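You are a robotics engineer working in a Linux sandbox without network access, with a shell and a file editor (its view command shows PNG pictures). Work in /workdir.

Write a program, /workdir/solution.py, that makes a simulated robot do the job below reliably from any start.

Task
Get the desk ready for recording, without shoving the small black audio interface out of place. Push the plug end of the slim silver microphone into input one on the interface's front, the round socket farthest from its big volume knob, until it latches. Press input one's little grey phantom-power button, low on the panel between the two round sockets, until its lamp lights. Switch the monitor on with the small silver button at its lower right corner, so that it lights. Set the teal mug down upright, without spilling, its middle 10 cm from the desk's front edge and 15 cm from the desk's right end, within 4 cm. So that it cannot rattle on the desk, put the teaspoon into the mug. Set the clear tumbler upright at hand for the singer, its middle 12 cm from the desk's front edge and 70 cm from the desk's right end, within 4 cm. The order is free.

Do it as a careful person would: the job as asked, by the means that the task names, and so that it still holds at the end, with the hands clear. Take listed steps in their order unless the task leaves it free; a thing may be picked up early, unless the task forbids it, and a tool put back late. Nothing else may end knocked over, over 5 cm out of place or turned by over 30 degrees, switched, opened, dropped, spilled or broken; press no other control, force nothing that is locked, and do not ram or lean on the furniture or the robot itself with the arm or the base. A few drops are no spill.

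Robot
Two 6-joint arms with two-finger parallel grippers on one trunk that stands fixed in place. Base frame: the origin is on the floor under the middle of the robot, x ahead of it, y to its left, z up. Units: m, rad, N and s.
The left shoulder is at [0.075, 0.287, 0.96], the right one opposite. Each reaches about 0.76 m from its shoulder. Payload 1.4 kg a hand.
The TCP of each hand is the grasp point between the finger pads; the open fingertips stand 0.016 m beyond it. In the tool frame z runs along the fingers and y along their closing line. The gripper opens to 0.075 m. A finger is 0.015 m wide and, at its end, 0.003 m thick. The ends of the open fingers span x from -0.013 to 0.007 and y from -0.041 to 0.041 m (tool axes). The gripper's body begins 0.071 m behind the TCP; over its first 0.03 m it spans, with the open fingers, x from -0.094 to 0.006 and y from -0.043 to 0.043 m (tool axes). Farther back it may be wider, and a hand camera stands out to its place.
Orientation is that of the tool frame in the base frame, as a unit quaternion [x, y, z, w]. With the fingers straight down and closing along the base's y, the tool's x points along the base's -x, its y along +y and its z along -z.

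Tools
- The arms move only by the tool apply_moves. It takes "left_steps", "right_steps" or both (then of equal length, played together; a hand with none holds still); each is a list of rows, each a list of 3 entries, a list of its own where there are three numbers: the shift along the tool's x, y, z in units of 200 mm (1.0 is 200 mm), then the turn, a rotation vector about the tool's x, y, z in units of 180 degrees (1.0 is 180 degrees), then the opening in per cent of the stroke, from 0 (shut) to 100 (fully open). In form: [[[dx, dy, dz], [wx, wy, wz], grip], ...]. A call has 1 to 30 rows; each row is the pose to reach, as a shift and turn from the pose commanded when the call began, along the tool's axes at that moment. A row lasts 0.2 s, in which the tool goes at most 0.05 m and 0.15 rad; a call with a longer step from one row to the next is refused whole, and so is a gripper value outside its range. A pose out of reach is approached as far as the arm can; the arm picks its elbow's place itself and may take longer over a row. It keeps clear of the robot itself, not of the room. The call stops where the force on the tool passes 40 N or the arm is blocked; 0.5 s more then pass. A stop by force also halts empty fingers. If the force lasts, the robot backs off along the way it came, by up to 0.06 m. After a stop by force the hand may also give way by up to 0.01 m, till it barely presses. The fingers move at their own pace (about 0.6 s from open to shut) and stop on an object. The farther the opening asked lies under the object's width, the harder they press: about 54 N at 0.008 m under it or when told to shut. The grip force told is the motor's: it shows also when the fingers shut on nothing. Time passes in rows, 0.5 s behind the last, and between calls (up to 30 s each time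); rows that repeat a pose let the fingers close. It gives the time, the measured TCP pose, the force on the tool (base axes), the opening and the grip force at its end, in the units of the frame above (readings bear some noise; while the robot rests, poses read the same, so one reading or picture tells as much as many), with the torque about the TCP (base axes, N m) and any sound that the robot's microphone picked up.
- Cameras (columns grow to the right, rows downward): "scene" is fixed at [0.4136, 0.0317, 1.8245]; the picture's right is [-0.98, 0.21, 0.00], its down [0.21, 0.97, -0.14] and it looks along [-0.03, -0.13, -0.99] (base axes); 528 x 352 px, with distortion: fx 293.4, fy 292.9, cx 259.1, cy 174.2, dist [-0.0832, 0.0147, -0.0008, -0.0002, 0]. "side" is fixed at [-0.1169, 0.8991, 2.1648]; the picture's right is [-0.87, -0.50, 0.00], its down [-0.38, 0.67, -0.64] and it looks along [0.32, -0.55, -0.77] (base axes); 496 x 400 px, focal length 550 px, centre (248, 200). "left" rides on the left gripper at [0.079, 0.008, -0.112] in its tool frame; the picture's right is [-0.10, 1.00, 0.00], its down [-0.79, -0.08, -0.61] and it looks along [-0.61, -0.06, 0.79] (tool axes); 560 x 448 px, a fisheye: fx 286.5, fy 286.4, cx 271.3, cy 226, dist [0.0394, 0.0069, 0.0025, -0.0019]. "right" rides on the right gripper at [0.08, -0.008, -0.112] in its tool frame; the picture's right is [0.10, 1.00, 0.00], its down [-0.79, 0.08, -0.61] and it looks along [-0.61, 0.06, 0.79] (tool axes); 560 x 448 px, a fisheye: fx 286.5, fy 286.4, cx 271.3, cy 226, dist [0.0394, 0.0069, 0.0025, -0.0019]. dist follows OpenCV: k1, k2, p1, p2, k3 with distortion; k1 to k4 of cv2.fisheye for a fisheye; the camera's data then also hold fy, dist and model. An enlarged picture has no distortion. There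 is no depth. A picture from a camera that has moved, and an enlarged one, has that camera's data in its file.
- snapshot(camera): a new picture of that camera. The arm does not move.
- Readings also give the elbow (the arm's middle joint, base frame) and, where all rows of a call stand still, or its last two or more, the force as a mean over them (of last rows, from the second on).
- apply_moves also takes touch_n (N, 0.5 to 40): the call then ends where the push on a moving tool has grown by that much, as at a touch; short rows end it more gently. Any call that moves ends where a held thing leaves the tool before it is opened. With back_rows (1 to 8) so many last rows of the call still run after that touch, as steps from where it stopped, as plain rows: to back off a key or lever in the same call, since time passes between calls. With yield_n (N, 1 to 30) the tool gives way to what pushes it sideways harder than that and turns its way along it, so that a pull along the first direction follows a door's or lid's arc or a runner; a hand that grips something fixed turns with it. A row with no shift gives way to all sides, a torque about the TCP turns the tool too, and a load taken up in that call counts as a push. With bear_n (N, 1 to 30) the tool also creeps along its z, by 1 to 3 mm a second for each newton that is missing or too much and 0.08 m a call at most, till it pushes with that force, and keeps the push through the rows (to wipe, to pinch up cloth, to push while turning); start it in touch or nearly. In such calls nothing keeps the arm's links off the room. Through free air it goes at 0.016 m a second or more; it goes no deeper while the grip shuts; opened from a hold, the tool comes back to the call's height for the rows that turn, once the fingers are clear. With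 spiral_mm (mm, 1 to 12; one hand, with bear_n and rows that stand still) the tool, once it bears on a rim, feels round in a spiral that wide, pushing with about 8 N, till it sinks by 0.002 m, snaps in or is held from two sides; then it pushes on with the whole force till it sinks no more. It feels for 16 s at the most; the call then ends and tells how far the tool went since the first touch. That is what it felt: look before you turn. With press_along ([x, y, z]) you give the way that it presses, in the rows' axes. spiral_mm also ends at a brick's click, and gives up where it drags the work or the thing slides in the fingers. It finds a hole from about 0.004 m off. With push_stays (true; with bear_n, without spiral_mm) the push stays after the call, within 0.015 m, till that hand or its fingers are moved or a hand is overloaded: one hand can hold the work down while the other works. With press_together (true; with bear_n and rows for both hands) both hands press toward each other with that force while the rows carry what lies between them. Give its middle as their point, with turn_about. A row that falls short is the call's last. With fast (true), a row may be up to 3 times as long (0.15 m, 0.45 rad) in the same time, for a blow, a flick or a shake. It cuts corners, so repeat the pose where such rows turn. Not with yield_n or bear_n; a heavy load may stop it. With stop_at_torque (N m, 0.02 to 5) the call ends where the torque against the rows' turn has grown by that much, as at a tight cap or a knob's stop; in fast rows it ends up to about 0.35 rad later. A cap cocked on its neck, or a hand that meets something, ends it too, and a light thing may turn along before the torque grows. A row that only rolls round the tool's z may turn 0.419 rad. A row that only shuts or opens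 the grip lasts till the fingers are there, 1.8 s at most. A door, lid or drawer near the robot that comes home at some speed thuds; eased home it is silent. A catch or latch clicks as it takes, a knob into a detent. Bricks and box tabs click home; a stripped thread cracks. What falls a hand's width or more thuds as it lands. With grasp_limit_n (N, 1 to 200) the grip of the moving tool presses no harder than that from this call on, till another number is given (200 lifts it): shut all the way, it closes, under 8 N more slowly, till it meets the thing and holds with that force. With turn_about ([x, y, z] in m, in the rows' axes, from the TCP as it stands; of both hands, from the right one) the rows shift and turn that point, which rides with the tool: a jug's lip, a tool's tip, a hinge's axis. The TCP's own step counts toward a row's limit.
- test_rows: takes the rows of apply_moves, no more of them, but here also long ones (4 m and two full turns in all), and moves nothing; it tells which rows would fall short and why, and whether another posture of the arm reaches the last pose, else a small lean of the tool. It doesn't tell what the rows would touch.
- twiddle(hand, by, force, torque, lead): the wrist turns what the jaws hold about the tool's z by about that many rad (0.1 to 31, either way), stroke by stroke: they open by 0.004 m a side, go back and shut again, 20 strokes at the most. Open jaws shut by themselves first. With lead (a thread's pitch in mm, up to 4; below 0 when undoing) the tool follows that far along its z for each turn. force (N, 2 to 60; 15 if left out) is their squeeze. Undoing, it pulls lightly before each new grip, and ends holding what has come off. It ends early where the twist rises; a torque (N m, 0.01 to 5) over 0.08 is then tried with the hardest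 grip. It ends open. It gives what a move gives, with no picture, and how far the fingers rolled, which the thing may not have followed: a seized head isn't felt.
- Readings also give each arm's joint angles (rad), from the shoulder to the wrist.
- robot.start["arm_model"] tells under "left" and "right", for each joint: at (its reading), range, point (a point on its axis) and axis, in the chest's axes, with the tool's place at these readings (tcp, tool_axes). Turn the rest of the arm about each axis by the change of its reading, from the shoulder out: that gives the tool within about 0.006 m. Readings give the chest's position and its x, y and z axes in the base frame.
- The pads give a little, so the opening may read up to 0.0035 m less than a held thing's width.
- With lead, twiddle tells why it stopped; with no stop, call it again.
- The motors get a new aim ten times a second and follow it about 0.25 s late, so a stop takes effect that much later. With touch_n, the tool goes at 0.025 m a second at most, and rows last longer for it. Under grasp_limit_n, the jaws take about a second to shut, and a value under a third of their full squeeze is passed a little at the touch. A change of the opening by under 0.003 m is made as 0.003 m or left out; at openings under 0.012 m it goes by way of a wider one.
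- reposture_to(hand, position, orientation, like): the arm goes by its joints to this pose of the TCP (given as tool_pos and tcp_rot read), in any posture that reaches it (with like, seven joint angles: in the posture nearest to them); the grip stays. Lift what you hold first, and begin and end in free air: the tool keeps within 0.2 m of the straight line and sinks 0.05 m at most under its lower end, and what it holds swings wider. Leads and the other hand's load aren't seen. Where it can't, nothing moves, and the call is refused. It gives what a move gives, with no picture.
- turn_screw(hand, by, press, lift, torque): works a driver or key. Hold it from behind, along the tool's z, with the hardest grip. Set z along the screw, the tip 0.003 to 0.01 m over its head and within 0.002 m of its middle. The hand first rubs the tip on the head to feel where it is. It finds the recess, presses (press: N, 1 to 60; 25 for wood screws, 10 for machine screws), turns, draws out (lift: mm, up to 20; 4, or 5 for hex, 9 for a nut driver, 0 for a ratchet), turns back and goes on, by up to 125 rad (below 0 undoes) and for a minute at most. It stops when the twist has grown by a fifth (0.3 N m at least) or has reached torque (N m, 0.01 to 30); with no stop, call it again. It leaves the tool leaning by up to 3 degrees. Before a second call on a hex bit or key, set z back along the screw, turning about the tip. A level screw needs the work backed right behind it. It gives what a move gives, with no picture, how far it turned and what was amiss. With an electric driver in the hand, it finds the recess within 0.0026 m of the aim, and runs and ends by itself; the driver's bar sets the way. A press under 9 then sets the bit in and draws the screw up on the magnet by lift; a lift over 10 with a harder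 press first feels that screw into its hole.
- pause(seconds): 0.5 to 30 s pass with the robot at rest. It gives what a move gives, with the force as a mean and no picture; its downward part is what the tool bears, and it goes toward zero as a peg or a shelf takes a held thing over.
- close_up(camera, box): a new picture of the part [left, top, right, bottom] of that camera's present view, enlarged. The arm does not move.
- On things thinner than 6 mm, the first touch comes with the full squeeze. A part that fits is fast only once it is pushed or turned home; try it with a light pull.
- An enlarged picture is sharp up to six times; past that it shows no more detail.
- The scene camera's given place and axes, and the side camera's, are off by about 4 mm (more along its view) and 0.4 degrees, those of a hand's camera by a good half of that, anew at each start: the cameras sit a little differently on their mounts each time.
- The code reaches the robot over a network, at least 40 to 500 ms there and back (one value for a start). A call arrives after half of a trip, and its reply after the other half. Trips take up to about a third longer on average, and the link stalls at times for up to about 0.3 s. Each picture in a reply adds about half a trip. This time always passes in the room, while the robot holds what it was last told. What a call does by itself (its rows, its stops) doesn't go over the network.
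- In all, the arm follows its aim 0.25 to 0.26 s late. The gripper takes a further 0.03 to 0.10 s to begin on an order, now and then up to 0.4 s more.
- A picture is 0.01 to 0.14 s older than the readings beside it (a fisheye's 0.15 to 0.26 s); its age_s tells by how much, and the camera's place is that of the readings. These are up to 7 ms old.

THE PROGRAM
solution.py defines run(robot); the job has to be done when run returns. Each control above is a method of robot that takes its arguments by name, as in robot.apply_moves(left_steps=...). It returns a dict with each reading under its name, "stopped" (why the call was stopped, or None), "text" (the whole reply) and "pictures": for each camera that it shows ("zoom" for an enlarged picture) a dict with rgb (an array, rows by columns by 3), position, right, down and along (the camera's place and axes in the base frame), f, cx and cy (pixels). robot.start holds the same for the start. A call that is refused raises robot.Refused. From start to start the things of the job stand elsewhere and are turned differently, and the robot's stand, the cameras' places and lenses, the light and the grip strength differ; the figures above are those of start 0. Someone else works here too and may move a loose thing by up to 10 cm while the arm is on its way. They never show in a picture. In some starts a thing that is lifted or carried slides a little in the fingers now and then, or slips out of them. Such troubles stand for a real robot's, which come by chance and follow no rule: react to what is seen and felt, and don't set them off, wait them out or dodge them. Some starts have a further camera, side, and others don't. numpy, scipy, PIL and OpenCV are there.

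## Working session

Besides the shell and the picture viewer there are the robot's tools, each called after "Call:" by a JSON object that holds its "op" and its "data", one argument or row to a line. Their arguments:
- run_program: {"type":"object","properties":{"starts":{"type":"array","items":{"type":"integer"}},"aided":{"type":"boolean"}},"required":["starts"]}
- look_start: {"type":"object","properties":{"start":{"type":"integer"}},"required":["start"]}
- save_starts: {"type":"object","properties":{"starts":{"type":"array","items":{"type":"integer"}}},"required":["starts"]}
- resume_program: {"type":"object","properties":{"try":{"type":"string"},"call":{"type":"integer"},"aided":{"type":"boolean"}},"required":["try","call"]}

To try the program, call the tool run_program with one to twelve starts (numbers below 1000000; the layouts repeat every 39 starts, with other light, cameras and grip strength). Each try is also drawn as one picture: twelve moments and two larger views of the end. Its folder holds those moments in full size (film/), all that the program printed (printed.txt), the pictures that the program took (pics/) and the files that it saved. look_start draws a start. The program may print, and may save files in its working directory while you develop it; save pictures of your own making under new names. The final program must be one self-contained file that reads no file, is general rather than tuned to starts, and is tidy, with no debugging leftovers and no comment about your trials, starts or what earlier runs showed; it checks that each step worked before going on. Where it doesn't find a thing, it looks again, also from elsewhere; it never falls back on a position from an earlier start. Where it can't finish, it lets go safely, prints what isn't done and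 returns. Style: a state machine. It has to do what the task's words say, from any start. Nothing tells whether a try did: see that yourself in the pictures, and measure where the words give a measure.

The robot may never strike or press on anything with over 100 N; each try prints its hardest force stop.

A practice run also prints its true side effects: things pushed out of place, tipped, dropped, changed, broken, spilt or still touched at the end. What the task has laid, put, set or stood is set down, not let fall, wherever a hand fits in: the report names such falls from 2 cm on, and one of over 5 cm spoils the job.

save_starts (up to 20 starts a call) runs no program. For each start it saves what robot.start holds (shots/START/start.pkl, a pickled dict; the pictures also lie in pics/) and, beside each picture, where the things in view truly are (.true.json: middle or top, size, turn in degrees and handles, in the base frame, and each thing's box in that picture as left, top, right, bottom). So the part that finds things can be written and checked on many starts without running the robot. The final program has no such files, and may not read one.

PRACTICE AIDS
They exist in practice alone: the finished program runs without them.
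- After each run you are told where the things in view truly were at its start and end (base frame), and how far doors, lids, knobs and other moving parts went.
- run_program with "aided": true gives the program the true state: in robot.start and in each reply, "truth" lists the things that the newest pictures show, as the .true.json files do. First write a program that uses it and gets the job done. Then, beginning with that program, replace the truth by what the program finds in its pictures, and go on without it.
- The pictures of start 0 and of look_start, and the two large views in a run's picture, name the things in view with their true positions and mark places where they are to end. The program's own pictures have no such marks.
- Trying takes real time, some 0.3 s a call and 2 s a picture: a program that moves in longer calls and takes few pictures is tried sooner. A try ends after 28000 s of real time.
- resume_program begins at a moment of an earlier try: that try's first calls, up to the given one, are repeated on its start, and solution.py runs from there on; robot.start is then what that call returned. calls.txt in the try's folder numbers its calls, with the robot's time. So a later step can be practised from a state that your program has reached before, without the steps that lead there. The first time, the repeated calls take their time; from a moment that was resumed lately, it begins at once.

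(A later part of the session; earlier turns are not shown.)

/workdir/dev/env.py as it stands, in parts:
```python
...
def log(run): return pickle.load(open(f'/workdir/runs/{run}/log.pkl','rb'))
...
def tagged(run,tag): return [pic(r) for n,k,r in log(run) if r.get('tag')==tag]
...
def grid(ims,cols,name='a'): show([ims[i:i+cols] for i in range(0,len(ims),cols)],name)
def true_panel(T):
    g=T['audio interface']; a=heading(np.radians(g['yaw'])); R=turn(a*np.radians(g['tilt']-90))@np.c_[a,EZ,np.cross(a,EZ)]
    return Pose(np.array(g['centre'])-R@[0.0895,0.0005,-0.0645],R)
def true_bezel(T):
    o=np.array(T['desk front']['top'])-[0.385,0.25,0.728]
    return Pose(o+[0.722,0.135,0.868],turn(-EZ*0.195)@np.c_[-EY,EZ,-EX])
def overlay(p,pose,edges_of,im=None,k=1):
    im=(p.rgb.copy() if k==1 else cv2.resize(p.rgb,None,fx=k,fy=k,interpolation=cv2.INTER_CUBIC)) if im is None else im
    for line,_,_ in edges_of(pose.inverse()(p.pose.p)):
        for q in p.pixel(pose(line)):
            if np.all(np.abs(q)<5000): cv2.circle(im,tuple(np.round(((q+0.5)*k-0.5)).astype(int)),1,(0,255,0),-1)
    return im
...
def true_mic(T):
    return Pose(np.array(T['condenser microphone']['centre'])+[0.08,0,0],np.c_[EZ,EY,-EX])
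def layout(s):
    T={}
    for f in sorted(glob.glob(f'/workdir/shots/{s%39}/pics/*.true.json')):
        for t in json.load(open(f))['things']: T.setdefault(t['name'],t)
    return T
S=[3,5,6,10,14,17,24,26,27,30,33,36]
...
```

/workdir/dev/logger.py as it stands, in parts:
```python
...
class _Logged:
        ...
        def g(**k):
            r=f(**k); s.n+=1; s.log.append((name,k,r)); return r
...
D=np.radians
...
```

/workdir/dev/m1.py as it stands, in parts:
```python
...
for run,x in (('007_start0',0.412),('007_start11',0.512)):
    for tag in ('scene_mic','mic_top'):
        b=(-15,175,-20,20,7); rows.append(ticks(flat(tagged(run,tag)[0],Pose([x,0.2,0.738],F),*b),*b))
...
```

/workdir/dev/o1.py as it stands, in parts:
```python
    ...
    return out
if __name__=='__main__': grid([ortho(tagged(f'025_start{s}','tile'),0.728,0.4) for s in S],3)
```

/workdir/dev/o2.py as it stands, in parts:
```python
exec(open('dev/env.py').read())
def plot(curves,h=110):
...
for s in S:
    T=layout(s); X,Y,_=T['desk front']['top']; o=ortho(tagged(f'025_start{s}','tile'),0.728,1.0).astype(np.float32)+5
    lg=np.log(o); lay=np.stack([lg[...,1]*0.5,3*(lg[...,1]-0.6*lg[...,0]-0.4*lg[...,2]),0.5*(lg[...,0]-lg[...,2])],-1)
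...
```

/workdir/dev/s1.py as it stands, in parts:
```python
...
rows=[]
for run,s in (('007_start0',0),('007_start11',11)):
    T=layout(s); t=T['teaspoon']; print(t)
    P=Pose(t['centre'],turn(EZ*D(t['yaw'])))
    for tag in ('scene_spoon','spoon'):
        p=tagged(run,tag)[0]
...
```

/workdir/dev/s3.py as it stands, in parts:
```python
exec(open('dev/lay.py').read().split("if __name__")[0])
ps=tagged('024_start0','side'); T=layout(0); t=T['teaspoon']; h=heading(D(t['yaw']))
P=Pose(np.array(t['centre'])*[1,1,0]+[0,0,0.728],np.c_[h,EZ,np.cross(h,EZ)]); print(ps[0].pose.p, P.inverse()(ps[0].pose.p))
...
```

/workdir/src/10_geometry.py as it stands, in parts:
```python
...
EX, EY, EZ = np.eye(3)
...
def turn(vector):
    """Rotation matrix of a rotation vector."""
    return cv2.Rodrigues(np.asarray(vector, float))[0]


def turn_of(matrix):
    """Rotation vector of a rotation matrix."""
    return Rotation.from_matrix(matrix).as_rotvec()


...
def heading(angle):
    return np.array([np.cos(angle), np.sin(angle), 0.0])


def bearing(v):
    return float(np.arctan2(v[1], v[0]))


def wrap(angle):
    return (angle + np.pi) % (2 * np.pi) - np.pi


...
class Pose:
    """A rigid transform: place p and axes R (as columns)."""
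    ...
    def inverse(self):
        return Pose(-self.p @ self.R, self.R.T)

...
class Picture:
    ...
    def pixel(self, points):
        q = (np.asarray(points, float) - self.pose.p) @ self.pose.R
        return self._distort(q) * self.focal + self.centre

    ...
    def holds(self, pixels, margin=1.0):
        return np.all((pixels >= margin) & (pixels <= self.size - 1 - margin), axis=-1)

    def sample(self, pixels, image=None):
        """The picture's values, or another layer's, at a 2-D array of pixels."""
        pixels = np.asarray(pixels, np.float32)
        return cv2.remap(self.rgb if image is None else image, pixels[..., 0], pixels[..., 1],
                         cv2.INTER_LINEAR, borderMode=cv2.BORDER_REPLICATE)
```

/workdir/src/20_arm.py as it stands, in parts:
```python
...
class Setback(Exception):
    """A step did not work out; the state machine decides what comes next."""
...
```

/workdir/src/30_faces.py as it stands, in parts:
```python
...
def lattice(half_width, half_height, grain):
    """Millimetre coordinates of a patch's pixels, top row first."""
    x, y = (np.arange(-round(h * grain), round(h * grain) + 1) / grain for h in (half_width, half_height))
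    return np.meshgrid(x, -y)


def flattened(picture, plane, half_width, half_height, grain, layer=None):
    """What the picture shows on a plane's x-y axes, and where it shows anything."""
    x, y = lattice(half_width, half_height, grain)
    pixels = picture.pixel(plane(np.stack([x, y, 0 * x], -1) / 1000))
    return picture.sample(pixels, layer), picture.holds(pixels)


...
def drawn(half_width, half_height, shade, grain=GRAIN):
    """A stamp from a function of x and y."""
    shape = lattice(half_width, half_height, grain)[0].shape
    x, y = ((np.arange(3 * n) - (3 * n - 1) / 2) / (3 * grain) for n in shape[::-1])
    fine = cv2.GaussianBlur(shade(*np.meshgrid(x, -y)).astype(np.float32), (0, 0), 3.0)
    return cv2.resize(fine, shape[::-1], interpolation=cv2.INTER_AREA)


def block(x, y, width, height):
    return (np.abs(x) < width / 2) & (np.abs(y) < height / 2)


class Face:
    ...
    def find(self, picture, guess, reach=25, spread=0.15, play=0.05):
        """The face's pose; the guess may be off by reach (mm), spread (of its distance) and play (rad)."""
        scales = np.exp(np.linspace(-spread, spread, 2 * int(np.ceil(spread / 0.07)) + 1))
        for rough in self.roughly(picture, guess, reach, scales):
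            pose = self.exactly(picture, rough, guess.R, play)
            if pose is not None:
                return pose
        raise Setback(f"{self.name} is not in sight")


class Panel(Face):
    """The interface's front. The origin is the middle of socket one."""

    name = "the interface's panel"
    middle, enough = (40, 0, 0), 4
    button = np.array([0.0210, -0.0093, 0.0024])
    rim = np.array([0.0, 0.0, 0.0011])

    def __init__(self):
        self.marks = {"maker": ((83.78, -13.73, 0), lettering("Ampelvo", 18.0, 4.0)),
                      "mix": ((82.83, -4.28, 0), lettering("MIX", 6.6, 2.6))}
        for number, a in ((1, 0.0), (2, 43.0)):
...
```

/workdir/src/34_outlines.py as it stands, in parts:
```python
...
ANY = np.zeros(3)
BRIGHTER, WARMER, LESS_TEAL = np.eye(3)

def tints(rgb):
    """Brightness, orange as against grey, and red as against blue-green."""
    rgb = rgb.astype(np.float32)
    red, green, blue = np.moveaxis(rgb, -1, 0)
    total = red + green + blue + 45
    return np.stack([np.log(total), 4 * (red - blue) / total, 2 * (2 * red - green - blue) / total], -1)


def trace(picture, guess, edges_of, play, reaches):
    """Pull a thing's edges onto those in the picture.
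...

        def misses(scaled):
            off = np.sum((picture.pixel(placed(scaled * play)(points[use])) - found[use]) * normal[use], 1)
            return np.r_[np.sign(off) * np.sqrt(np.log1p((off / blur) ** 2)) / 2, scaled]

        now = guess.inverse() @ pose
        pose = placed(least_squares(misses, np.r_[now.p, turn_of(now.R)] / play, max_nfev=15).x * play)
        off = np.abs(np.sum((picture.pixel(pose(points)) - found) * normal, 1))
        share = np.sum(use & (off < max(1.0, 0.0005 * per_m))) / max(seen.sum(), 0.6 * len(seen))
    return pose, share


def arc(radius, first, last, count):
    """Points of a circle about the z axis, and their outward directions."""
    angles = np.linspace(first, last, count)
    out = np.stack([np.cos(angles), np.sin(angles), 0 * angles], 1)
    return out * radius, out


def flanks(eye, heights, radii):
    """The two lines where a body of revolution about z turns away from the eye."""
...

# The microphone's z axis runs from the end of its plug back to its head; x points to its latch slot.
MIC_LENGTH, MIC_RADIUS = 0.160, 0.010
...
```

View /workdir/view/a.png

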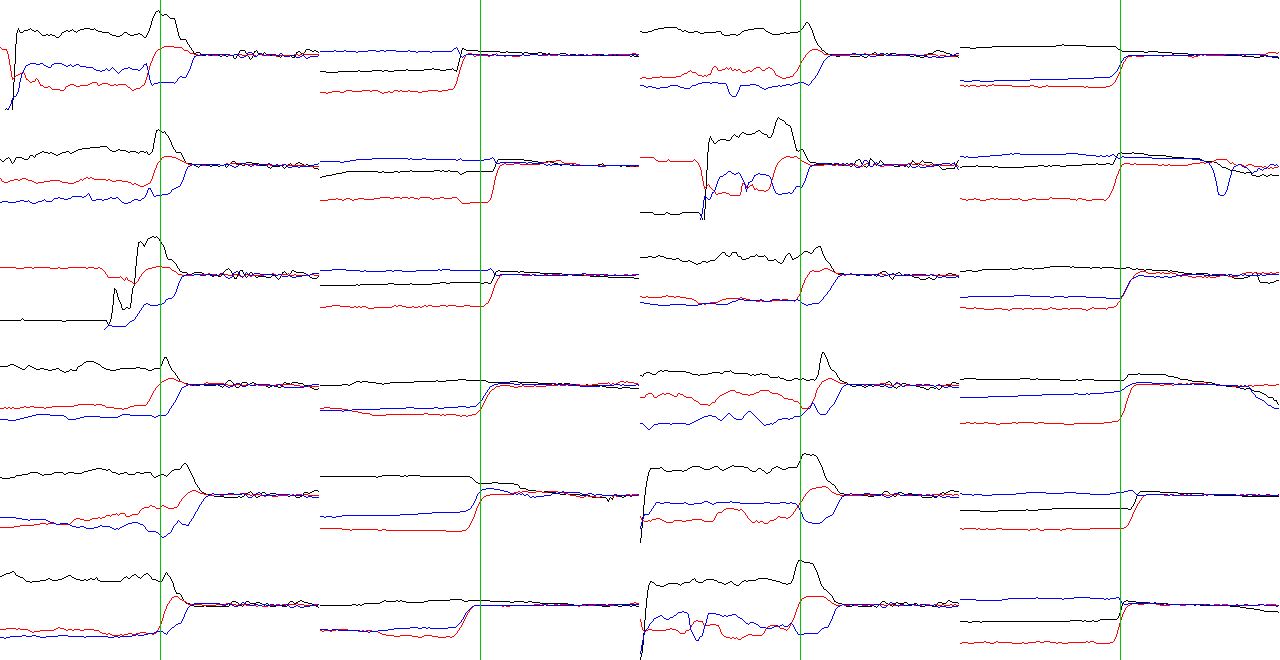

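```bash
cd /workdir && python3 - <<'E'
s=open('src/34_outlines.py').read()
s=s[:s.index("# The microphone's z axis")].rstrip()+"\n"
open('src/34_outlines.py','w').write(s)
E
cat > src/36_things.py <<'E'


DESK_HEIGHT = 0.728


def greyness(flat):
    """1 where a patch is as colourless as steel, 0 where it is as warm as its wood."""
    warmth = tints(flat)[..., 1]
    return np.clip((0.85 - warmth / max(np.percentile(warmth, 70), 0.3)) / 0.4, 0, 1)


def tealness(rgb):
    red, green, blue = np.moveaxis(rgb.astype(np.float32), -1, 0)
    return np.clip(4 * (np.minimum(green, blue) - red) / (green + red + 20), 0, 1)


def level_pose(x, y, height, yaw=0.0):
    return Pose([x, y, DESK_HEIGHT + height], turn(EZ * yaw))


class Thing:
    """A thing that rests on the desk, found by its plan and then by its edges.

    Subclasses give name, level (of the origin over the desk), radius (mm), yaws, cue, plan and edges.
    """

    grain, least_match, least_share = 0.7, 0.3, 0.55

    def kernel(self, yaw):
        """Weights that add up to 1 on the plan and to -1 on a band around it."""
        def turned(x, y):
            return self.plan(x * np.cos(yaw) + y * np.sin(yaw), y * np.cos(yaw) - x * np.sin(yaw))
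        inside = drawn(self.radius + 10, self.radius + 10, turned, self.grain)
        band = np.clip(3 * cv2.GaussianBlur(inside, (0, 0), 3.5 * self.grain), 0, 1) * (inside < 0.15)
        return inside / inside.sum() - band / band.sum()

    def roughly(self, picture, area, rises):
        """The likeliest poses within an area (a pose and half sizes), best first."""
        middle, half = area
        margin, trials = self.radius + 10, []
        for rise in rises:
            plane = Pose([*middle.p[:2], DESK_HEIGHT + self.level + rise], middle.R)
            flat, seen = flattened(picture, plane, *(1000 * np.array(half) + margin), self.grain)
            cue = (self.cue(flat) * seen).astype(np.float32)
            for yaw in self.yaws:
                scores = cv2.matchTemplate(cue, self.kernel(yaw), cv2.TM_CCORR)
                _, score, _, place = cv2.minMaxLoc(scores)
                offset = (place - (np.array(scores.shape[::-1]) - 1) / 2) * [1, -1] / self.grain / 1000
                trials.append((score, plane @ Pose([*offset, 0], turn(EZ * yaw))))
        return [pose for score, pose in sorted(trials, key=lambda trial: -trial[0])[:3] if score > self.least_match]

    def exactly(self, picture, guess, slack):
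        """The pose and its share of edges; slack is 0 for a camera whose place is well known, else 1."""
        play = [0.01, 0.01, 0.002 + 0.01 * slack, 0.005 + 0.04 * slack, 0.005 + 0.04 * slack, 0.1]
        return trace(picture, guess, self.edges, play, [0.006, 0.003, 0.0015, 0.001])

    def find(self, pictures, area, slack=0):
        fits = [(*self.exactly(picture, guess, slack), picture) for picture in pictures
                for guess in self.roughly(picture, area, (-0.014, 0.0, 0.014) if slack else (0.0,))]
        pose, share, picture = max(fits, key=lambda fit: fit[1], default=(None, 0.0, None))
        if share < self.least_share:
            raise Setback(f"{self.name} is not in sight")
        return self.finished(picture, pose)

    def finished(self, picture, pose):
        return pose

    def outline(self, lengths, widths, heights, change):
        """Both long sides of a thing that lies along x."""
        return [(np.c_[lengths, side * widths, heights], side * EY, change) for side in (-1, 1)]


class Mug(Thing):
    """The origin is the middle of the rim; x points to the handle."""

    name, level, radius, yaws = "the mug", 0.095, 40, (0.0,)
    least_match, least_share = 0.12, 0.5
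    wall, depth, weight = 0.0362, 0.088, 5.0
    cue = staticmethod(tealness)

    def kernel(self, yaw):
        lip = drawn(50, 50, lambda x, y: np.abs(np.hypot(x, y) - 38) < 2, self.grain)
        inside = drawn(50, 50, lambda x, y: np.abs(np.hypot(x, y) - 30) < 4, self.grain)
        return lip / lip.sum() - inside / inside.sum()

    def edges(self, eye):
        near, heights = bearing(eye), np.linspace(-0.085, -0.008, 24)
        edges = [(line, out, LESS_TEAL) for line, out in flanks(eye, heights, 0.038 + 0.016 * heights)]
        lining, out = arc(0.036, near - 1.3, near + 1.3, 40)
        edges.append((lining, -out, LESS_TEAL))
        lip, out = arc(0.038, near + 1.7, near + 2 * np.pi - 1.7, 40)
        edges.append((lip - 0.001 * EZ, out, LESS_TEAL))
        return edges

    def finished(self, picture, pose):
        """Turn the pose to the handle: the side that sticks out teal, or else one that the body hides."""
        loop = np.array([[r, 0, z] for r, z in ((50, -15), (60, -19), (68, -30), (70, -45), (66, -60), (55, -72))])
        yaws = np.radians(np.arange(0, 360, 4))
        pixels = picture.pixel(pose(np.array([loop @ turn(EZ * yaw).T for yaw in yaws]) / 1000))
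        ring = arc(0.041, 0, 2 * np.pi, 40)[0]
        body = np.zeros(picture.rgb.shape[:2], np.float32)
        hull = cv2.convexHull(picture.pixel(pose(np.r_[ring, ring - self.level * EZ])).clip(-5e3, 5e3).astype(np.int32))
        cv2.fillConvexPoly(body, hull, 1.0)
        hidden = (picture.sample(pixels, body) > 0.5) | ~picture.holds(pixels)
        scores = np.where(hidden, 0.2, np.minimum(tealness(picture.sample(pixels)), 0.5)).mean(1)
        scores = sum(np.roll(scores, k) for k in (-2, -1, 0, 1, 2))
        return pose @ Pose(np.zeros(3), turn(EZ * yaws[np.argmax(scores)]))


class Tumbler(Thing):
    """The origin is the middle of the rim, which shows as a dark ring."""

    name, level, radius, yaws = "the tumbler", 0.092, 40, (0.0,)
    wall, weight = 0.0375, 2.5

    @staticmethod
    def cue(flat):
        return np.clip(cv2.morphologyEx(tints(flat)[..., 0], cv2.MORPH_BLACKHAT, np.ones((7, 7), np.uint8)) / 0.3, 0, 1)

    @staticmethod
    def plan(x, y):
        return np.abs(np.hypot(x, y) - 38) < 1.6

    def edges(self, eye):
        ring, out = arc(1.0, 0, 2 * np.pi, 60)
        return [(ring * 0.0393, out, BRIGHTER), (ring * 0.0365, -out, BRIGHTER)]


class Spoon(Thing):
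    """The origin is its middle, 7 mm over the desk; x points to the bowl."""

    name, level, radius, yaws = "the teaspoon", 0.007, 72, np.radians(np.arange(0, 360, 4))
    LENGTHS = (-70, -68, -64, -55, -45, -30, 0, 15, 22, 26, 32, 40, 47, 55, 62, 67, 70)
    WIDTHS = (1, 3.6, 4.5, 4.6, 4.4, 4, 2.8, 2.2, 2.2, 7.5, 11.8, 14, 14.3, 13.2, 10.5, 6.5, 1)
    HEIGHTS = (-5, -5, -5.5, -5.8, -4.7, -2.5, 3.2, 5.5, 5, 4.5, 4, 3.5, 3, 2.5, 2, 1.7, 1.5)
    cue = staticmethod(greyness)

    def plan(self, x, y):
        return np.abs(y) < np.interp(x, self.LENGTHS, self.WIDTHS, left=0, right=0)

    def spine(self, lengths):
        """Points of its middle line at so many metres from the origin."""
        lengths = np.asarray(lengths, float)
        return np.stack([lengths, 0 * lengths, np.interp(1000 * lengths, self.LENGTHS, self.HEIGHTS) / 1000], -1)

    def edges(self, eye, first=-0.069):
        edges = []
        for lengths in (np.arange(first, 0.02, 0.003), np.arange(0.025, 0.0695, 0.0015)):
            widths = np.interp(1000 * lengths, self.LENGTHS, self.WIDTHS) / 1000
            edges += self.outline(lengths, widths, self.spine(lengths)[:, 2], WARMER)
        return edges


class Microphone(Thing):
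    """The origin is the middle of its axis; x points to the plug's end and z to the latch slot."""

    name, level, radius, yaws = "the microphone", 0.010, 82, np.radians(np.arange(0, 360, 4))
    END = Pose([0.08, 0, 0], np.c_[EZ, EY, -EX])          # the plug's end: x to the slot, z along the body
    cue = staticmethod(greyness)

    @staticmethod
    def plan(x, y):
        return np.abs(y) < np.interp(x, (-80, -38, -8, 67, 68, 80), (7, 6.6, 10, 10, 8, 8), left=0, right=0)

    def edges(self, eye):
        edges, eye = [], self.END.inverse()(eye)
        for first, last in ((0.014, 0.031), (0.046, 0.086), (0.090, 0.116), (0.120, 0.145)):
            heights = np.arange(first, last, 0.002)
            radii = np.interp(heights, [0.088, 0.118], [0.010, 0.0066])
            edges += [(line, out, ANY) for line, out in flanks(eye, heights, radii)]
        ring = arc(0.010, bearing(eye) - 1.0, bearing(eye) + 1.0, 16)[0]
        edges += [(ring + 0.032 * EZ, -EZ, BRIGHTER), (ring + 0.044 * EZ, EZ, BRIGHTER)]
        for side in (-1, 1):
            long, short = np.linspace(0.018, 0.024, 8), np.linspace(-0.002, 0.002, 5)
            edges.append((np.outer(long, EZ) + [0.01, side * 0.003, 0], side * EY, BRIGHTER))
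            edges.append((np.outer(short, EY) + [0.01, 0, 0.021 + side * 0.005], side * EZ, BRIGHTER))
        return [(self.END(line), way @ self.END.R.T, change) for line, way, change in edges]

    def marked(self, picture, pose):
        """How much darker the black band and the slot show than the steel around them."""
        near = bearing(self.END.inverse()(pose.inverse()(picture.pose.p)))
        ring = arc(0.010, near - 0.5, near + 0.5, 7)[0]
        heights = np.array([0.0335, 0.038, 0.0425, 0.0275, 0.0305, 0.0455, 0.050, 0.054])
        shades = tints(picture.sample(picture.pixel((pose @ self.END)(ring + heights[:, None, None] * EZ))))[..., 0]
        return float(shades[3:].mean() - shades[:3].mean())

    def traced(self, picture, guess, play, reaches):
        """Trace it from where along its axis, and which way round, the black band fits best."""
        starts = [guess @ Pose([x, 0, 0], np.eye(3)) for x in np.arange(-2, 2.01, 0.1) * play[0]]
        return trace(picture, max(starts, key=lambda start: self.marked(picture, start)), self.edges, play, reaches)

    def exactly(self, picture, guess, slack):
        play = [0.01, 0.01, 0.002 + 0.01 * slack, 0.2, 0.005 + 0.04 * slack, 0.1]
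        pose, share = self.traced(picture, guess, play, [0.004, 0.002, 0.001, 0.001])
        return pose, share * (self.marked(picture, pose) > 0.35)


class Interface(Thing):
    """The origin is the middle of its black lid; x points away from the robot."""

    name, level, radius, yaws = "the interface", 0.050, 130, np.radians(np.arange(-45, 46, 1.5))
    grain, least_match = 0.4, 0.6
    SOCKET = Pose([-0.0645, 0.0895, -0.0215], np.c_[-EY, EZ, -EX])

    @staticmethod
    def cue(flat):
        return greyness(flat) * np.clip(2 - 5 * flat.mean(2) / np.percentile(flat.mean(2), 70) / 2, 0, 1)

    @staticmethod
    def plan(x, y):
        return block(x, y, 135, 215)

    def exactly(self, picture, guess, slack):
        return guess, 1.0 if np.all(picture.holds(picture.pixel(guess(arc(0.12, 0, 6, 12)[0])))) else 0.6


MUG, TUMBLER, SPOON, MIC, INTERFACE = Mug(), Tumbler(), Spoon(), Microphone(), Interface()


def mosaic(pictures, plane, half_width, half_height, grain):
    """Log colours that the pictures show on a plane; NaN where none shows it."""
    whole = np.full((*lattice(half_width, half_height, grain)[0].shape, 3), np.nan, np.float32)
    for picture in pictures:
        flat, seen = flattened(picture, plane, half_width, half_height, grain)
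        whole[seen] = np.log(flat[seen] + 5.0)
    return whole


def strongest_step(profile, inner, outer):
    """Where a profile rises most, comparing so many values after and before; and by how much."""
    rises = np.convolve(np.nan_to_num(profile), np.r_[np.ones(inner) / inner, -np.ones(outer) / outer], "valid")
    known = np.convolve(np.isnan(profile), np.ones(inner + outer), "valid") == 0
    return np.argmax(rises * known) + outer - 0.5, np.max(rises * known)


def desk_corner(pictures, inside):
    """The desk's front right corner, with x into the desk; inside is a point of its bare front part."""
    grain, half_width, half_height, bevel = 0.5, 620, 330, 0.013
    trials = []
    for yaw in np.radians(np.arange(-10, 10.1, 1.0)):
        plane = level_pose(*inside[:2], 0.0, yaw) @ Pose(np.zeros(3), np.c_[EY, -EX, EZ])
        red, green, blue = np.moveaxis(cv2.blur(mosaic(pictures, plane, half_width, half_height, grain), (2, 2)), -1, 0)
        hues = np.stack([3 * (green - 0.6 * red - 0.4 * blue), 0.5 * (red - blue)], -1)
        row, col = np.array(red.shape) // 2
        wood = np.nanmedian(hues[row - 20:row + 20, col - 120:col + 120], (0, 1))
        likeness = np.nan_to_num(np.exp(-np.sum(((hues - wood) / [0.12, 0.09]) ** 2, -1)))
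        front, sharpness = strongest_step(likeness[:row + 10, col - 150:col + 200].mean(1), 5, 5)
        trials.append((sharpness, yaw, front, plane, hues[..., 0]))
    sharpness, yaw, front, plane, olive = max(trials, key=lambda trial: trial[0])
    strip = olive[int(front) + 5:int(front) + 105, :col - 50]
    profile = np.where(np.isnan(strip).mean(0) < 0.5, np.median(np.nan_to_num(strip, nan=-1), 0), np.nan)
    end, contrast = strongest_step(profile, 8, 8)
    if sharpness < 0.25 or contrast < 0.08:
        raise Setback("the desk's edges are not in sight")
    return Pose(plane([(end - col) / grain / 1000, (row - front) / grain / 1000 + bevel, 0]), turn(EZ * yaw))
E
cat > dev/f1.py <<'E'
exec(open('dev/env.py').read())
import warnings; warnings.simplefilter('ignore')
def true_pose(T,th):
    if th is MUG:
        t=T['mug']; h=heading(D(t['yaw'])); return Pose(np.r_[(np.array(t['centre'])-0.019*h)[:2],0.823],turn(EZ*D(t['yaw'])))
    if th is TUMBLER: return Pose(np.r_[T['tumbler']['centre'][:2],0.82],np.eye(3))
    if th is SPOON: return Pose(T['teaspoon']['centre'],turn(EZ*D(T['teaspoon']['yaw'])))
    if th is MIC: return Pose(T['condenser microphone']['centre'],np.eye(3))
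    t=T['audio interface']; return Pose(t['centre'],turn(EZ*D(t['yaw']+90)))
if __name__=='__main__':
  for s in S:
    T=layout(s); ps=tagged(f'025_start{s}','tile'); t0=time.time(); out=[]
    area=(level_pose(0.44,0,0),(0.26,0.52))
    B=INTERFACE.find(ps,area); C=desk_corner(ps,B.p-[0.15,0,0]); X,Y,_=T['desk front']['top']
    out.append(f"desk {((C.p-[X-0.13,Y-0.67,0])[:2]*1e3).round(0)} {np.degrees(bearing(C.R[:,0])):.0f}")
    area=(C@Pose([0.17,0.48,0],np.eye(3)),(0.18,0.48))
    for th in (INTERFACE,MUG,TUMBLER,SPOON,MIC):
        try:
            P=th.find(ps,area) if th is not INTERFACE else B; Q=true_pose(T,th)
            sh=max(th.exactly(p,P,0)[1] for p in ps)
            out.append(f"{th.name[4:7]} {((P.p-Q.p)[:2]*1e3).round(0)} {np.degrees(wrap(bearing(P.R[:,0])-bearing(Q.R[:,0]))):.0f} s{sh:.2f}")
        except Setback as e: out.append(str(e))
    print(s,' | '.join(out),round(time.time()-t0))
E
python3 dev/f1.py
```

```text
Traceback (most recent call last):
  File "/workdir/dev/f1.py", line 14, in <module>
    B=INTERFACE.find(ps,area); C=desk_corner(ps,B.p-[0.15,0,0]); X,Y,_=T['desk front']['top']
                                 ~~~~~~~~~~~^^^^^^^^^^^^^^^^^^^
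  File "/workdir/src/36_things.py", line 254, in desk_corner
    raise Setback("the desk's edges are not in sight")
Setback: the desk's edges are not in sight
```

```bash
cd /workdir && cat > dev/f2.py <<'E'
exec(open('dev/env.py').read())
import warnings; warnings.simplefilter('ignore')
for s in S[:3]:
    ps=tagged(f'025_start{s}','tile'); area=(level_pose(0.44,0,0),(0.26,0.52))
    B=INTERFACE.find(ps,area); print(B.p, layout(s)['audio interface']['centre'])
    for p in ps: print([ (q.p.round(3).tolist()) for q in INTERFACE.roughly(p,area,(0,))][:1], p.size)
E
python3 dev/f2.py
```

```text
[ 0.55  -0.065  0.778] [0.555, -0.057, 0.761]
[[0.55, -0.065, 0.778]] [528 354]
[[0.55, -0.065, 0.778]] [528 354]
[] [528 354]
[ 0.5525 -0.0625  0.778 ] [0.559, -0.061, 0.761]
[[0.552, -0.062, 0.778]] [528 354]
[[0.552, -0.062, 0.778]] [528 354]
[[0.552, -0.062, 0.778]] [528 354]
[ 0.595 -0.055  0.778] [0.605, -0.057, 0.761]
[] [528 354]
[[0.595, -0.055, 0.778]] [528 354]
[] [528 354]
```

```bash
cd /workdir && sed -i 's/^    if sharpness < 0.25 or contrast < 0.08:/    print("DBG",sharpness,contrast,yaw,front,end)\n&/' src/36_things.py && python3 dev/f1.py 2>&1 | head -5; python3 - <<'E'
exec(open('dev/env.py').read())
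for s in S[:4]:
    for n,k,r in log(f'025_start{s}'):
        if r.get('tag')=='tile': d=r['pictures']['zoom']; print(k['box'],d['rgb'].shape,round(d['f']),end=' ')
    print()
E
```

```text
DBG 0.0 0.0 -0.17453292519943295 4.5 7.5
Traceback (most recent call last):
  File "/workdir/dev/f1.py", line 14, in <module>
    B=INTERFACE.find(ps,area); C=desk_corner(ps,B.p-[0.15,0,0]); X,Y,_=T['desk front']['top']
                                 ~~~~~~~~~~~^^^^^^^^^^^^^^^^^^^
[281, 89, 443, 275] (354, 528, 3) 834 [166, 77, 339, 262] (354, 528, 3) 848 [54, 66, 236, 248] (354, 528, 3) 849 
[0, 41, 228, 262] (354, 528, 3) 552 [107, 71, 339, 309] (354, 528, 3) 526 [231, 106, 456, 352] (354, 528, 3) 500 
[196, 176, 450, 352] (354, 528, 3) 671 [165, 81, 393, 283] (354, 528, 3) 602 [141, 4, 344, 177] (354, 528, 3) 698 
[250, 34, 445, 234] (354, 528, 3) 655 [133, 43, 318, 247] (354, 528, 3) 650 [13, 55, 193, 258] (354, 528, 3) 638 
```

```bash
cd /workdir && sed -i 's/np.moveaxis(cv2.blur(mosaic(pictures, plane, half_width, half_height, grain), (2, 2)), -1, 0)/np.moveaxis(mosaic(pictures, plane, half_width, half_height, grain), -1, 0)/; s/^    print("DBG".*/    print("DBG %.2f %.2f"%(sharpness,contrast),end=" ")/' src/36_things.py && python3 dev/f1.py 2>&1 | tail -14
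```

```text
DBG 0.53 0.21 3 desk [  1. -10.] 0 | int [-5. -8.] 2 s1.00 | mug [-0. -9.] 5 s0.50 | tum [ 0. -6.] -0 s0.88 | tea [-0. -9.] 0 s0.79 | mic [ 0. -7.] -0 s1.00 6
DBG 0.60 0.18 5 desk [ 4. -0.] 1 | int [-7. -2.] -0 s1.00 | the mug is not in sight | tum [-4. -4.] 1 s0.94 | tea [-4.  0.] 1 s0.81 | mic [-5. -3.] 0 s0.99 6
DBG 0.60 0.23 6 desk [4. 6.] 1 | int [-10.   2.] 0 s1.00 | mug [-4.  4.] -1 s0.79 | tum [-7. -2.] 1 s0.97 | tea [-2.  4.] 2 s0.95 | mic [-6.  0.] 0 s0.99 5
DBG 0.64 0.22 10 desk [-10.  -1.] 0 | int [-18.  -3.] 0 s1.00 | the mug is not in sight | tum [-12.  -2.] 0 s0.92 | tea [-11.  -1.] 0 s0.98 | mic [-12.  -1.] -0 s1.00 5
DBG 0.58 0.19 14 desk [-5.  7.] 0 | int [-13.   5.] 0 s1.00 | mug [-6.  5.] -1 s0.71 | tum [-8.  4.] -0 s0.87 | tea [-7.  6.] -0 s0.92 | mic [-7.  5.] 0 s1.00 6
DBG 0.62 0.20 17 desk [2. 4.] 0 | int [0. 2.] 3 s1.00 | mug [-4. -3.] -1 s0.86 | tum [ 3. -0.] -0 s0.97 | tea [-1.  3.] 1 s0.91 | mic [2. 1.] -0 s0.99 5
DBG 0.54 0.17 24 desk [-5.  4.] 0 | int [-5.  2.] 2 s1.00 | mug [-10.  -2.] -1 s0.78 | tum [-4.  2.] 0 s0.90 | tea [-8.  1.] -1 s0.73 | mic [-6.  3.] -1 s1.00 5
DBG 0.58 0.23 26 desk [5. 4.] 0 | int [3. 2.] 0 s1.00 | the mug is not in sight | tum [3. 3.] 0 s0.97 | tea [4. 3.] 0 s0.88 | mic [3. 2.] 0 s0.99 5
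DBG 0.54 0.21 27 desk [12. -4.] 1 | int [ 0. -5.] 0 s1.00 | the mug is not in sight | tum [  1. -13.] 1 s1.00 | tea [ 4. -8.] -0 s0.70 | mic [  3. -11.] 0 s0.97 5
DBG 0.65 0.20 30 desk [10.  7.] 1 | int [-3.  7.] 2 s1.00 | mug [5. 3.] 2 s0.70 | tum [0. 6.] 1 s0.95 | tea [3. 6.] 1 s0.81 | mic [1. 5.] 1 s1.00 6
DBG 0.60 0.18 33 desk [  4. -10.] 1 | int [-3. -3.] 3 s1.00 | mug [ -4. -11.] 6 s0.70 | tum [-5. -4.] 1 s1.00 | tea [-2. -6.] 0 s0.90 | mic [-4. -6.] 1 s1.00 6
DBG 0.62 0.24 36 desk [2. 1.] 0 | int [-4. -2.] 2 s1.00 | the mug is not in sight | tum [-2. -2.] -0 s0.76 | tea [1. 0.] 0 s0.88 | mic [-0. -2.] 0 s1.00 5
```

```bash
cd /workdir && sed -i '/DBG/d; s/0.5, 620, 330, 0.013/0.5, 620, 330, 0.017/' src/36_things.py && sed -n '/^def true_pose/,/^if __name__/p' dev/f1.py | head -n -1 >> dev/env.py && cat > dev/f3.py <<'E'
exec(open('dev/env.py').read())
ims=[]
for s in S:
    T=layout(s); Q=true_pose(T,MUG); p=tagged(f'025_start{s}','tile')[0]
    MUG.least_match=0; g=MUG.roughly(p,(level_pose(0.44,-0.2,0),(0.18,0.3)),(0,))[0]
    flat,seen=flattened(p,g,50,50,0.7); sc=(MUG.cue(flat)*MUG.kernel(0)).sum()
    P,sh=MUG.exactly(p,g,0); print(s,((g.p-Q.p)*1e3).round(0),round(sc,2),((P.p-Q.p)*1e3).round(0),round(sh,2))
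    im=overlay(p,P,MUG.edges,k=3); c=(p.pixel(P.p-[0,0,0.03])*3).astype(int); im=cv2.copyMakeBorder(im,200,200,200,200,0)[c[1]+95:c[1]+305,c[0]+95:c[0]+305]; ims.append(im)
grid(ims,6)
E
python3 dev/f3.py
```

```text
3 [ -3. -10.   0.] 0.33 [-0. -9.  1.] 0.5
5 [ 3. -1.  0.] 0.1 [-5. -4.  1.] 0.72
6 [-6.  4.  0.] 0.2 [-4.  4.  2.] 0.55
10 [-16.  -2.   0.] 0.24 [-13.  -3.   1.] 0.4
14 [-11.   3.   0.] 0.29 [-6.  5.  1.] 0.73
17 [-2.  3.  0.] 0.19 [-4. -3.  0.] 0.8
24 [-6.  3.  0.] 0.14 [-10.  -2.   1.] 0.7
26 [1. 5. 0.] 0.09 [1. 1. 1.] 0.66
27 [-2. -3.  0.] 0.05 [ 1. -6.  1.] 0.73
30 [2. 8. 0.] 0.19 [6. 5. 1.] 0.59
33 [-2. -6.  0.] 0.18 [-3. -7.  1.] 0.59
36 [-3.  3.  0.] 0.31 [0. 2. 1.] 0.42
```

View /workdir/view/a.png

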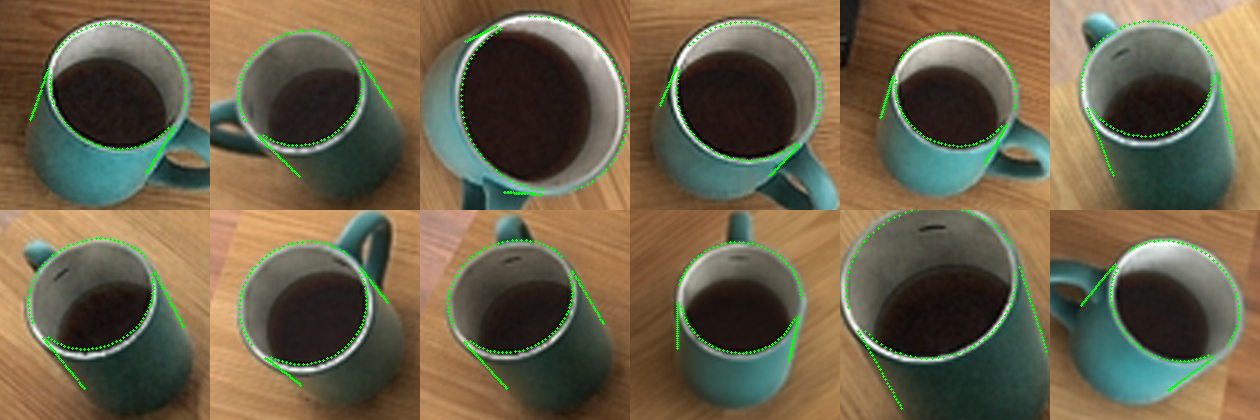

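```bash
cd /workdir && python3 - <<'E'
s=open('src/34_outlines.py').read()
s=s.replace("BRIGHTER, WARMER, LESS_TEAL = np.eye(3)","BRIGHTER, WARMER, PALER = np.eye(3)")
s=s.replace('''"""Brightness, orange as against grey, and red as against blue-green."""''','''"""Brightness, orange as against grey, and white as against any colour."""''')
s=s.replace('''    red, green, blue = np.moveaxis(rgb, -1, 0)
    total = red + green + blue + 45
    return np.stack([np.log(total), 4 * (red - blue) / total, 2 * (2 * red - green - blue) / total], -1)''','''    total = rgb.sum(-1) + 45
    return np.stack([np.log(total), 4 * (rgb[..., 0] - rgb[..., 2]) / total, np.log(rgb.min(-1) + 15)], -1)''')
open('src/34_outlines.py','w').write(s)
s=open('src/36_things.py').read()
a=s.index("    least_match, least_share = 0.12, 0.5"); b=s.index("    def finished(self, picture, pose):\n        \"\"\"Turn the pose")
s=s[:a]+'''    wall, depth, weight = 0.037, 0.088, 5.0

    @staticmethod
    def cue(flat):
        paleness = tints(flat)[..., 2]
        return np.clip((paleness - np.median(paleness)) / 0.35, 0, 1)

    def kernel(self, yaw):
        lining = drawn(50, 50, lambda x, y: np.abs(np.hypot(x, y) - 35.5) < 1.5, self.grain)
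        around = drawn(50, 50, lambda x, y: np.abs(np.hypot(x, y) - 42) < 2, self.grain)
        return lining / lining.sum() - around / around.sum()

    def edges(self, eye):
        heights = np.linspace(-0.085, -0.008, 20)
        lining, out = arc(0.0372, 0, 2 * np.pi, 90)
        return [(lining, -out, PALER)] + [(*flank, WARMER) for flank in flanks(eye, heights, 0.039 + 0.016 * heights)]

'''+s[b:]
open('src/36_things.py','w').write(s)
E
python3 dev/f3.py
```

```text
3 [ -0. -10.   0.] 0.43 [ -3. -10.   1.] 0.43
5 [-149.  242.    0.] 0.2 [-147.  241.    0.] 0.34
6 [-6.  5.  0.] 0.37 [-6.  5.  2.] 0.62
10 [-14.  -2.   0.] 0.39 [-15.  -3.   2.] 0.4
14 [-9.  3.  0.] 0.46 [-11.   4.   1.] 0.47
17 [-155.  467.    0.] 0.1 [-155.  466.   -0.] 0.23
24 [-214.  313.    0.] 0.1 [-213.  314.    1.] 0.33
26 [-152.  292.    0.] 0.07 [-152.  293.    0.] 0.37
27 [ 3. -4.  0.] 0.27 [ 4. -3.  1.] 0.56
30 [3. 7. 0.] 0.33 [2. 7. 1.] 0.57
33 [-4. -9.  0.] 0.21 [-2. -7.  1.] 0.5
36 [-1.  1.  0.] 0.45 [-2.  2.  1.] 0.52
```

View /workdir/view/a.png

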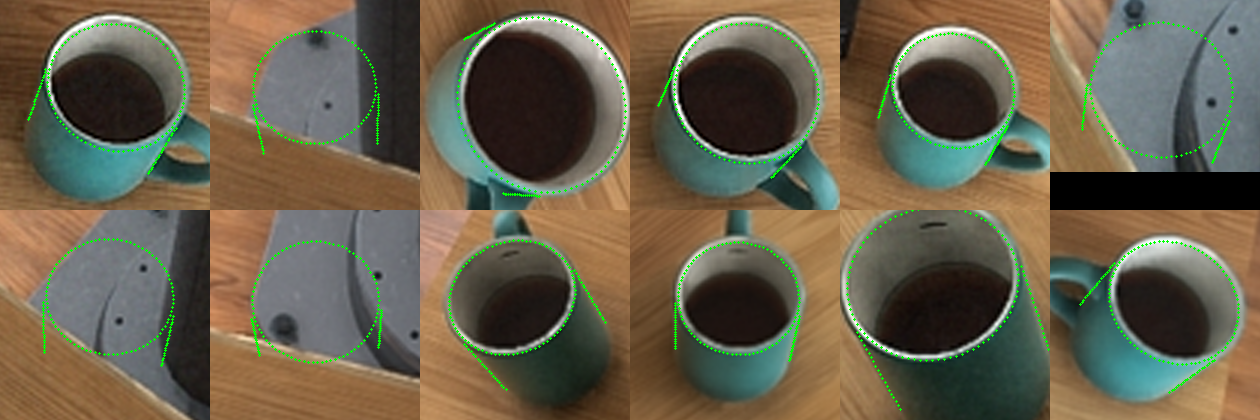

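```bash
cd /workdir && python3 - <<'E'
s=open('src/36_things.py').read()
a=s.index("    @staticmethod\n    def cue(flat):\n        paleness"); b=s.index("    def edges(self, eye):\n        heights = np.linspace(-0.085")
s=s[:a]+'''    @staticmethod
    def cue(flat):
        """Which way edges run, whichever side of them is the brighter, wherever teal is near."""
        layers = cv2.GaussianBlur(tints(flat), (0, 0), 0.7)
        right, up = np.gradient(layers, axis=1), -np.gradient(layers, axis=0)
        ways = np.stack([(right ** 2 - up ** 2).sum(2), 2 * (right * up).sum(2)], -1)
        teal = cv2.dilate(cv2.blur(tealness(flat), (7, 7)), np.ones((101, 101), np.uint8))
        return ways * (np.clip(teal / 0.25, 0, 1) / ((right ** 2 + up ** 2).sum(2) + 0.003))[..., None]

    def kernel(self, yaw):
        ring = drawn(50, 50, lambda x, y: np.abs(np.hypot(x, y) - 38) < 1.5, self.grain)
        angle = 2 * np.arctan2(*lattice(50, 50, self.grain)[::-1])
        return (np.stack([np.cos(angle), np.sin(angle)], -1) * (ring / ring.sum())[..., None]).astype(np.float32)

'''+s[b:]
s=s.replace("cue = (self.cue(flat) * seen).astype(np.float32)","cue = (np.atleast_3d(self.cue(flat)) * seen[..., None]).astype(np.float32)")
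s=s.replace("arc(0.0372, 0, 2 * np.pi, 90)","arc(0.0377, 0, 2 * np.pi, 90)")
s=s.replace('''    return np.clip(4 * (np.minimum(green, blue) - red) / (green + red + 20), 0, 1)''','''    return np.clip(4 * (np.minimum(np.minimum(green, 1.1 * blue), 2 * green - blue) - red) / (green + red + 20), 0, 1)''')
open('src/36_things.py','w').write(s)
s=open('src/34_outlines.py').read()
s=s.replace("max(1.0, 0.0005 * per_m)","max(1.2, 0.0006 * per_m)")
open('src/34_outlines.py','w').write(s)
E
python3 dev/f3.py; python3 dev/f1.py | cut -d'|' -f3 | tr '\n' ';'
```

```text
3 [  2. -10.   0.] 0.87 [  2. -10.   1.] 0.54
5 [-6. -4.  0.] 0.81 [-5. -6.  1.] 0.58
6 [-2.  5.  0.] 0.88 [-6.  5.  3.] 0.98
10 [-10.  -4.   0.] 0.88 [-14.  -3.   2.] 0.55
14 [-6.  5.  0.] 0.88 [-6.  5.  1.] 0.57
17 [-2.  0.  0.] 0.82 [-2.  2.  0.] 0.59
24 [-8. -1.  0.] 0.82 [-8.  1.  1.] 0.59
26 [4. 1. 0.] 0.86 [4. 4. 1.] 0.59
27 [ 4. -6.  0.] 0.83 [ 4. -3.  1.] 0.62
30 [6. 7. 0.] 0.84 [3. 7. 1.] 0.65
33 [ -1. -10.   0.] 0.85 [ -3. -11.   1.] 0.66
36 [3. 1. 0.] 0.88 [ 1. -0.  2.] 0.58
 mug [  1. -10.] 1 s0.56 ; mug [-5. -6.] -1 s0.59 ; mug [-6.  5.] -1 s1.00 ; the mug is not in sight ; mug [-7.  5.] 3 s0.58 ; mug [-2.  3.] -65 s0.84 ; mug [-7.  1.] -1 s0.59 ; mug [4. 4.] 7 s0.61 ; mug [ 4. -3.] 6 s0.68 ; mug [5. 3.] 2 s0.67 ; mug [-2. -7.] 6 s0.63 ; mug [1. 1.] -1 s0.65 ;
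```

View /workdir/view/a.png

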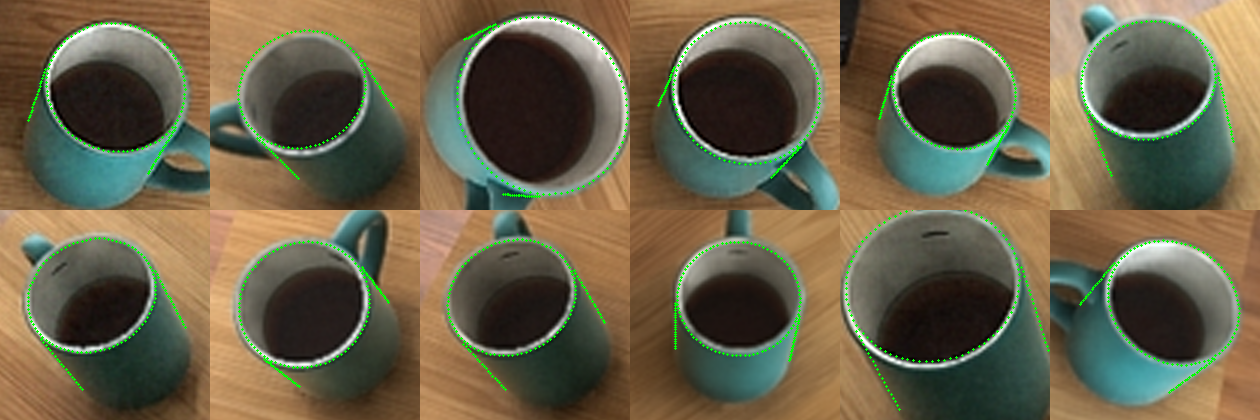

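```bash
cd /workdir && cat > dev/f4.py <<'E'
exec(open('dev/env.py').read())
ims=[]
for run,s in (('007_start0',0),('007_start11',11)):
    T=layout(s)
    for th,tags in ((MUG,('scene_mug','mug')),(TUMBLER,('scene_tum','tum')),(SPOON,('scene_spoon','spoon')),(MIC,('scene_mic','mic_top'))):
        for sl,tag in enumerate(tags):
            p=tagged(run,tag)[0]; Q=true_pose(T,th); t=time.time()
            try: P=th.find([p],(level_pose(*Q.p[:2],0),(0.04,0.04)),sl)
            except Setback as e: print(s,tag,e); continue
            print(s,tag,((P.p-Q.p)*1e3).round(1),np.degrees(turn_of(P.R@Q.R.T)).round(0),round(th.exactly(p,P,sl)[1],2),round(time.time()-t,1))
            if th is MUG: c=p.pixel(P.p).astype(int); ims.append(cv2.copyMakeBorder(overlay(p,P,th.edges),200,200,200,200,0)[c[1]+40:c[1]+360,c[0]+40:c[0]+360])
grid(ims,4)
E
python3 dev/f4.py
```

```text
0 scene_mug [0.1 2.9 3.2] [-0.  0.  1.] 0.78 0.1
0 mug [-1.3  3.5 -1. ] [ 0.  3. -3.] 0.95 0.2
0 scene_tum [-0.3 -0.4  4.3] [ 0. -0.  0.] 0.98 0.1
0 tum [-1.2  2.3 -0.8] [ 1. -0.  0.] 0.75 0.1
0 scene_spoon [0.2 0.3 0.1] [0. 0. 0.] 0.97 0.3
0 spoon [ 0.8 -0.1 -9.7] [-1. -1.  0.] 0.87 0.8
0 scene_mic [-0.3  1.8 -1.3] [ 8. -0. -0.] 0.97 0.5
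0 mic_top [ 0.7  3.1 -5.4] [ 9.  0. -0.] 1.0 1.0
11 scene_mug [-5.3 -2.4  3.5] [-0.  0. -5.] 0.83 0.1
11 mug [ 4.2 -4.7 11.7] [-1. -5. -1.] 0.97 0.2
11 scene_tum [-2.4 -7.7  3.2] [ 0. -0.  0.] 0.98 0.1
11 tum [-0.4 -1.4 -3.7] [ 0. -1.  0.] 0.74 0.1
11 scene_spoon [-2.2 -3.2 -0.2] [-0.  0.  1.] 0.95 0.3
11 spoon [10.2  6.3  1.8] [-2. -2.  3.] 0.77 0.8
11 scene_mic [-1.1 -4.  -1.2] [ 7.  0. -0.] 1.0 0.4
11 mic_top [-0.   0.8 -9.5] [ 8. -1. -1.] 1.0 0.9
```

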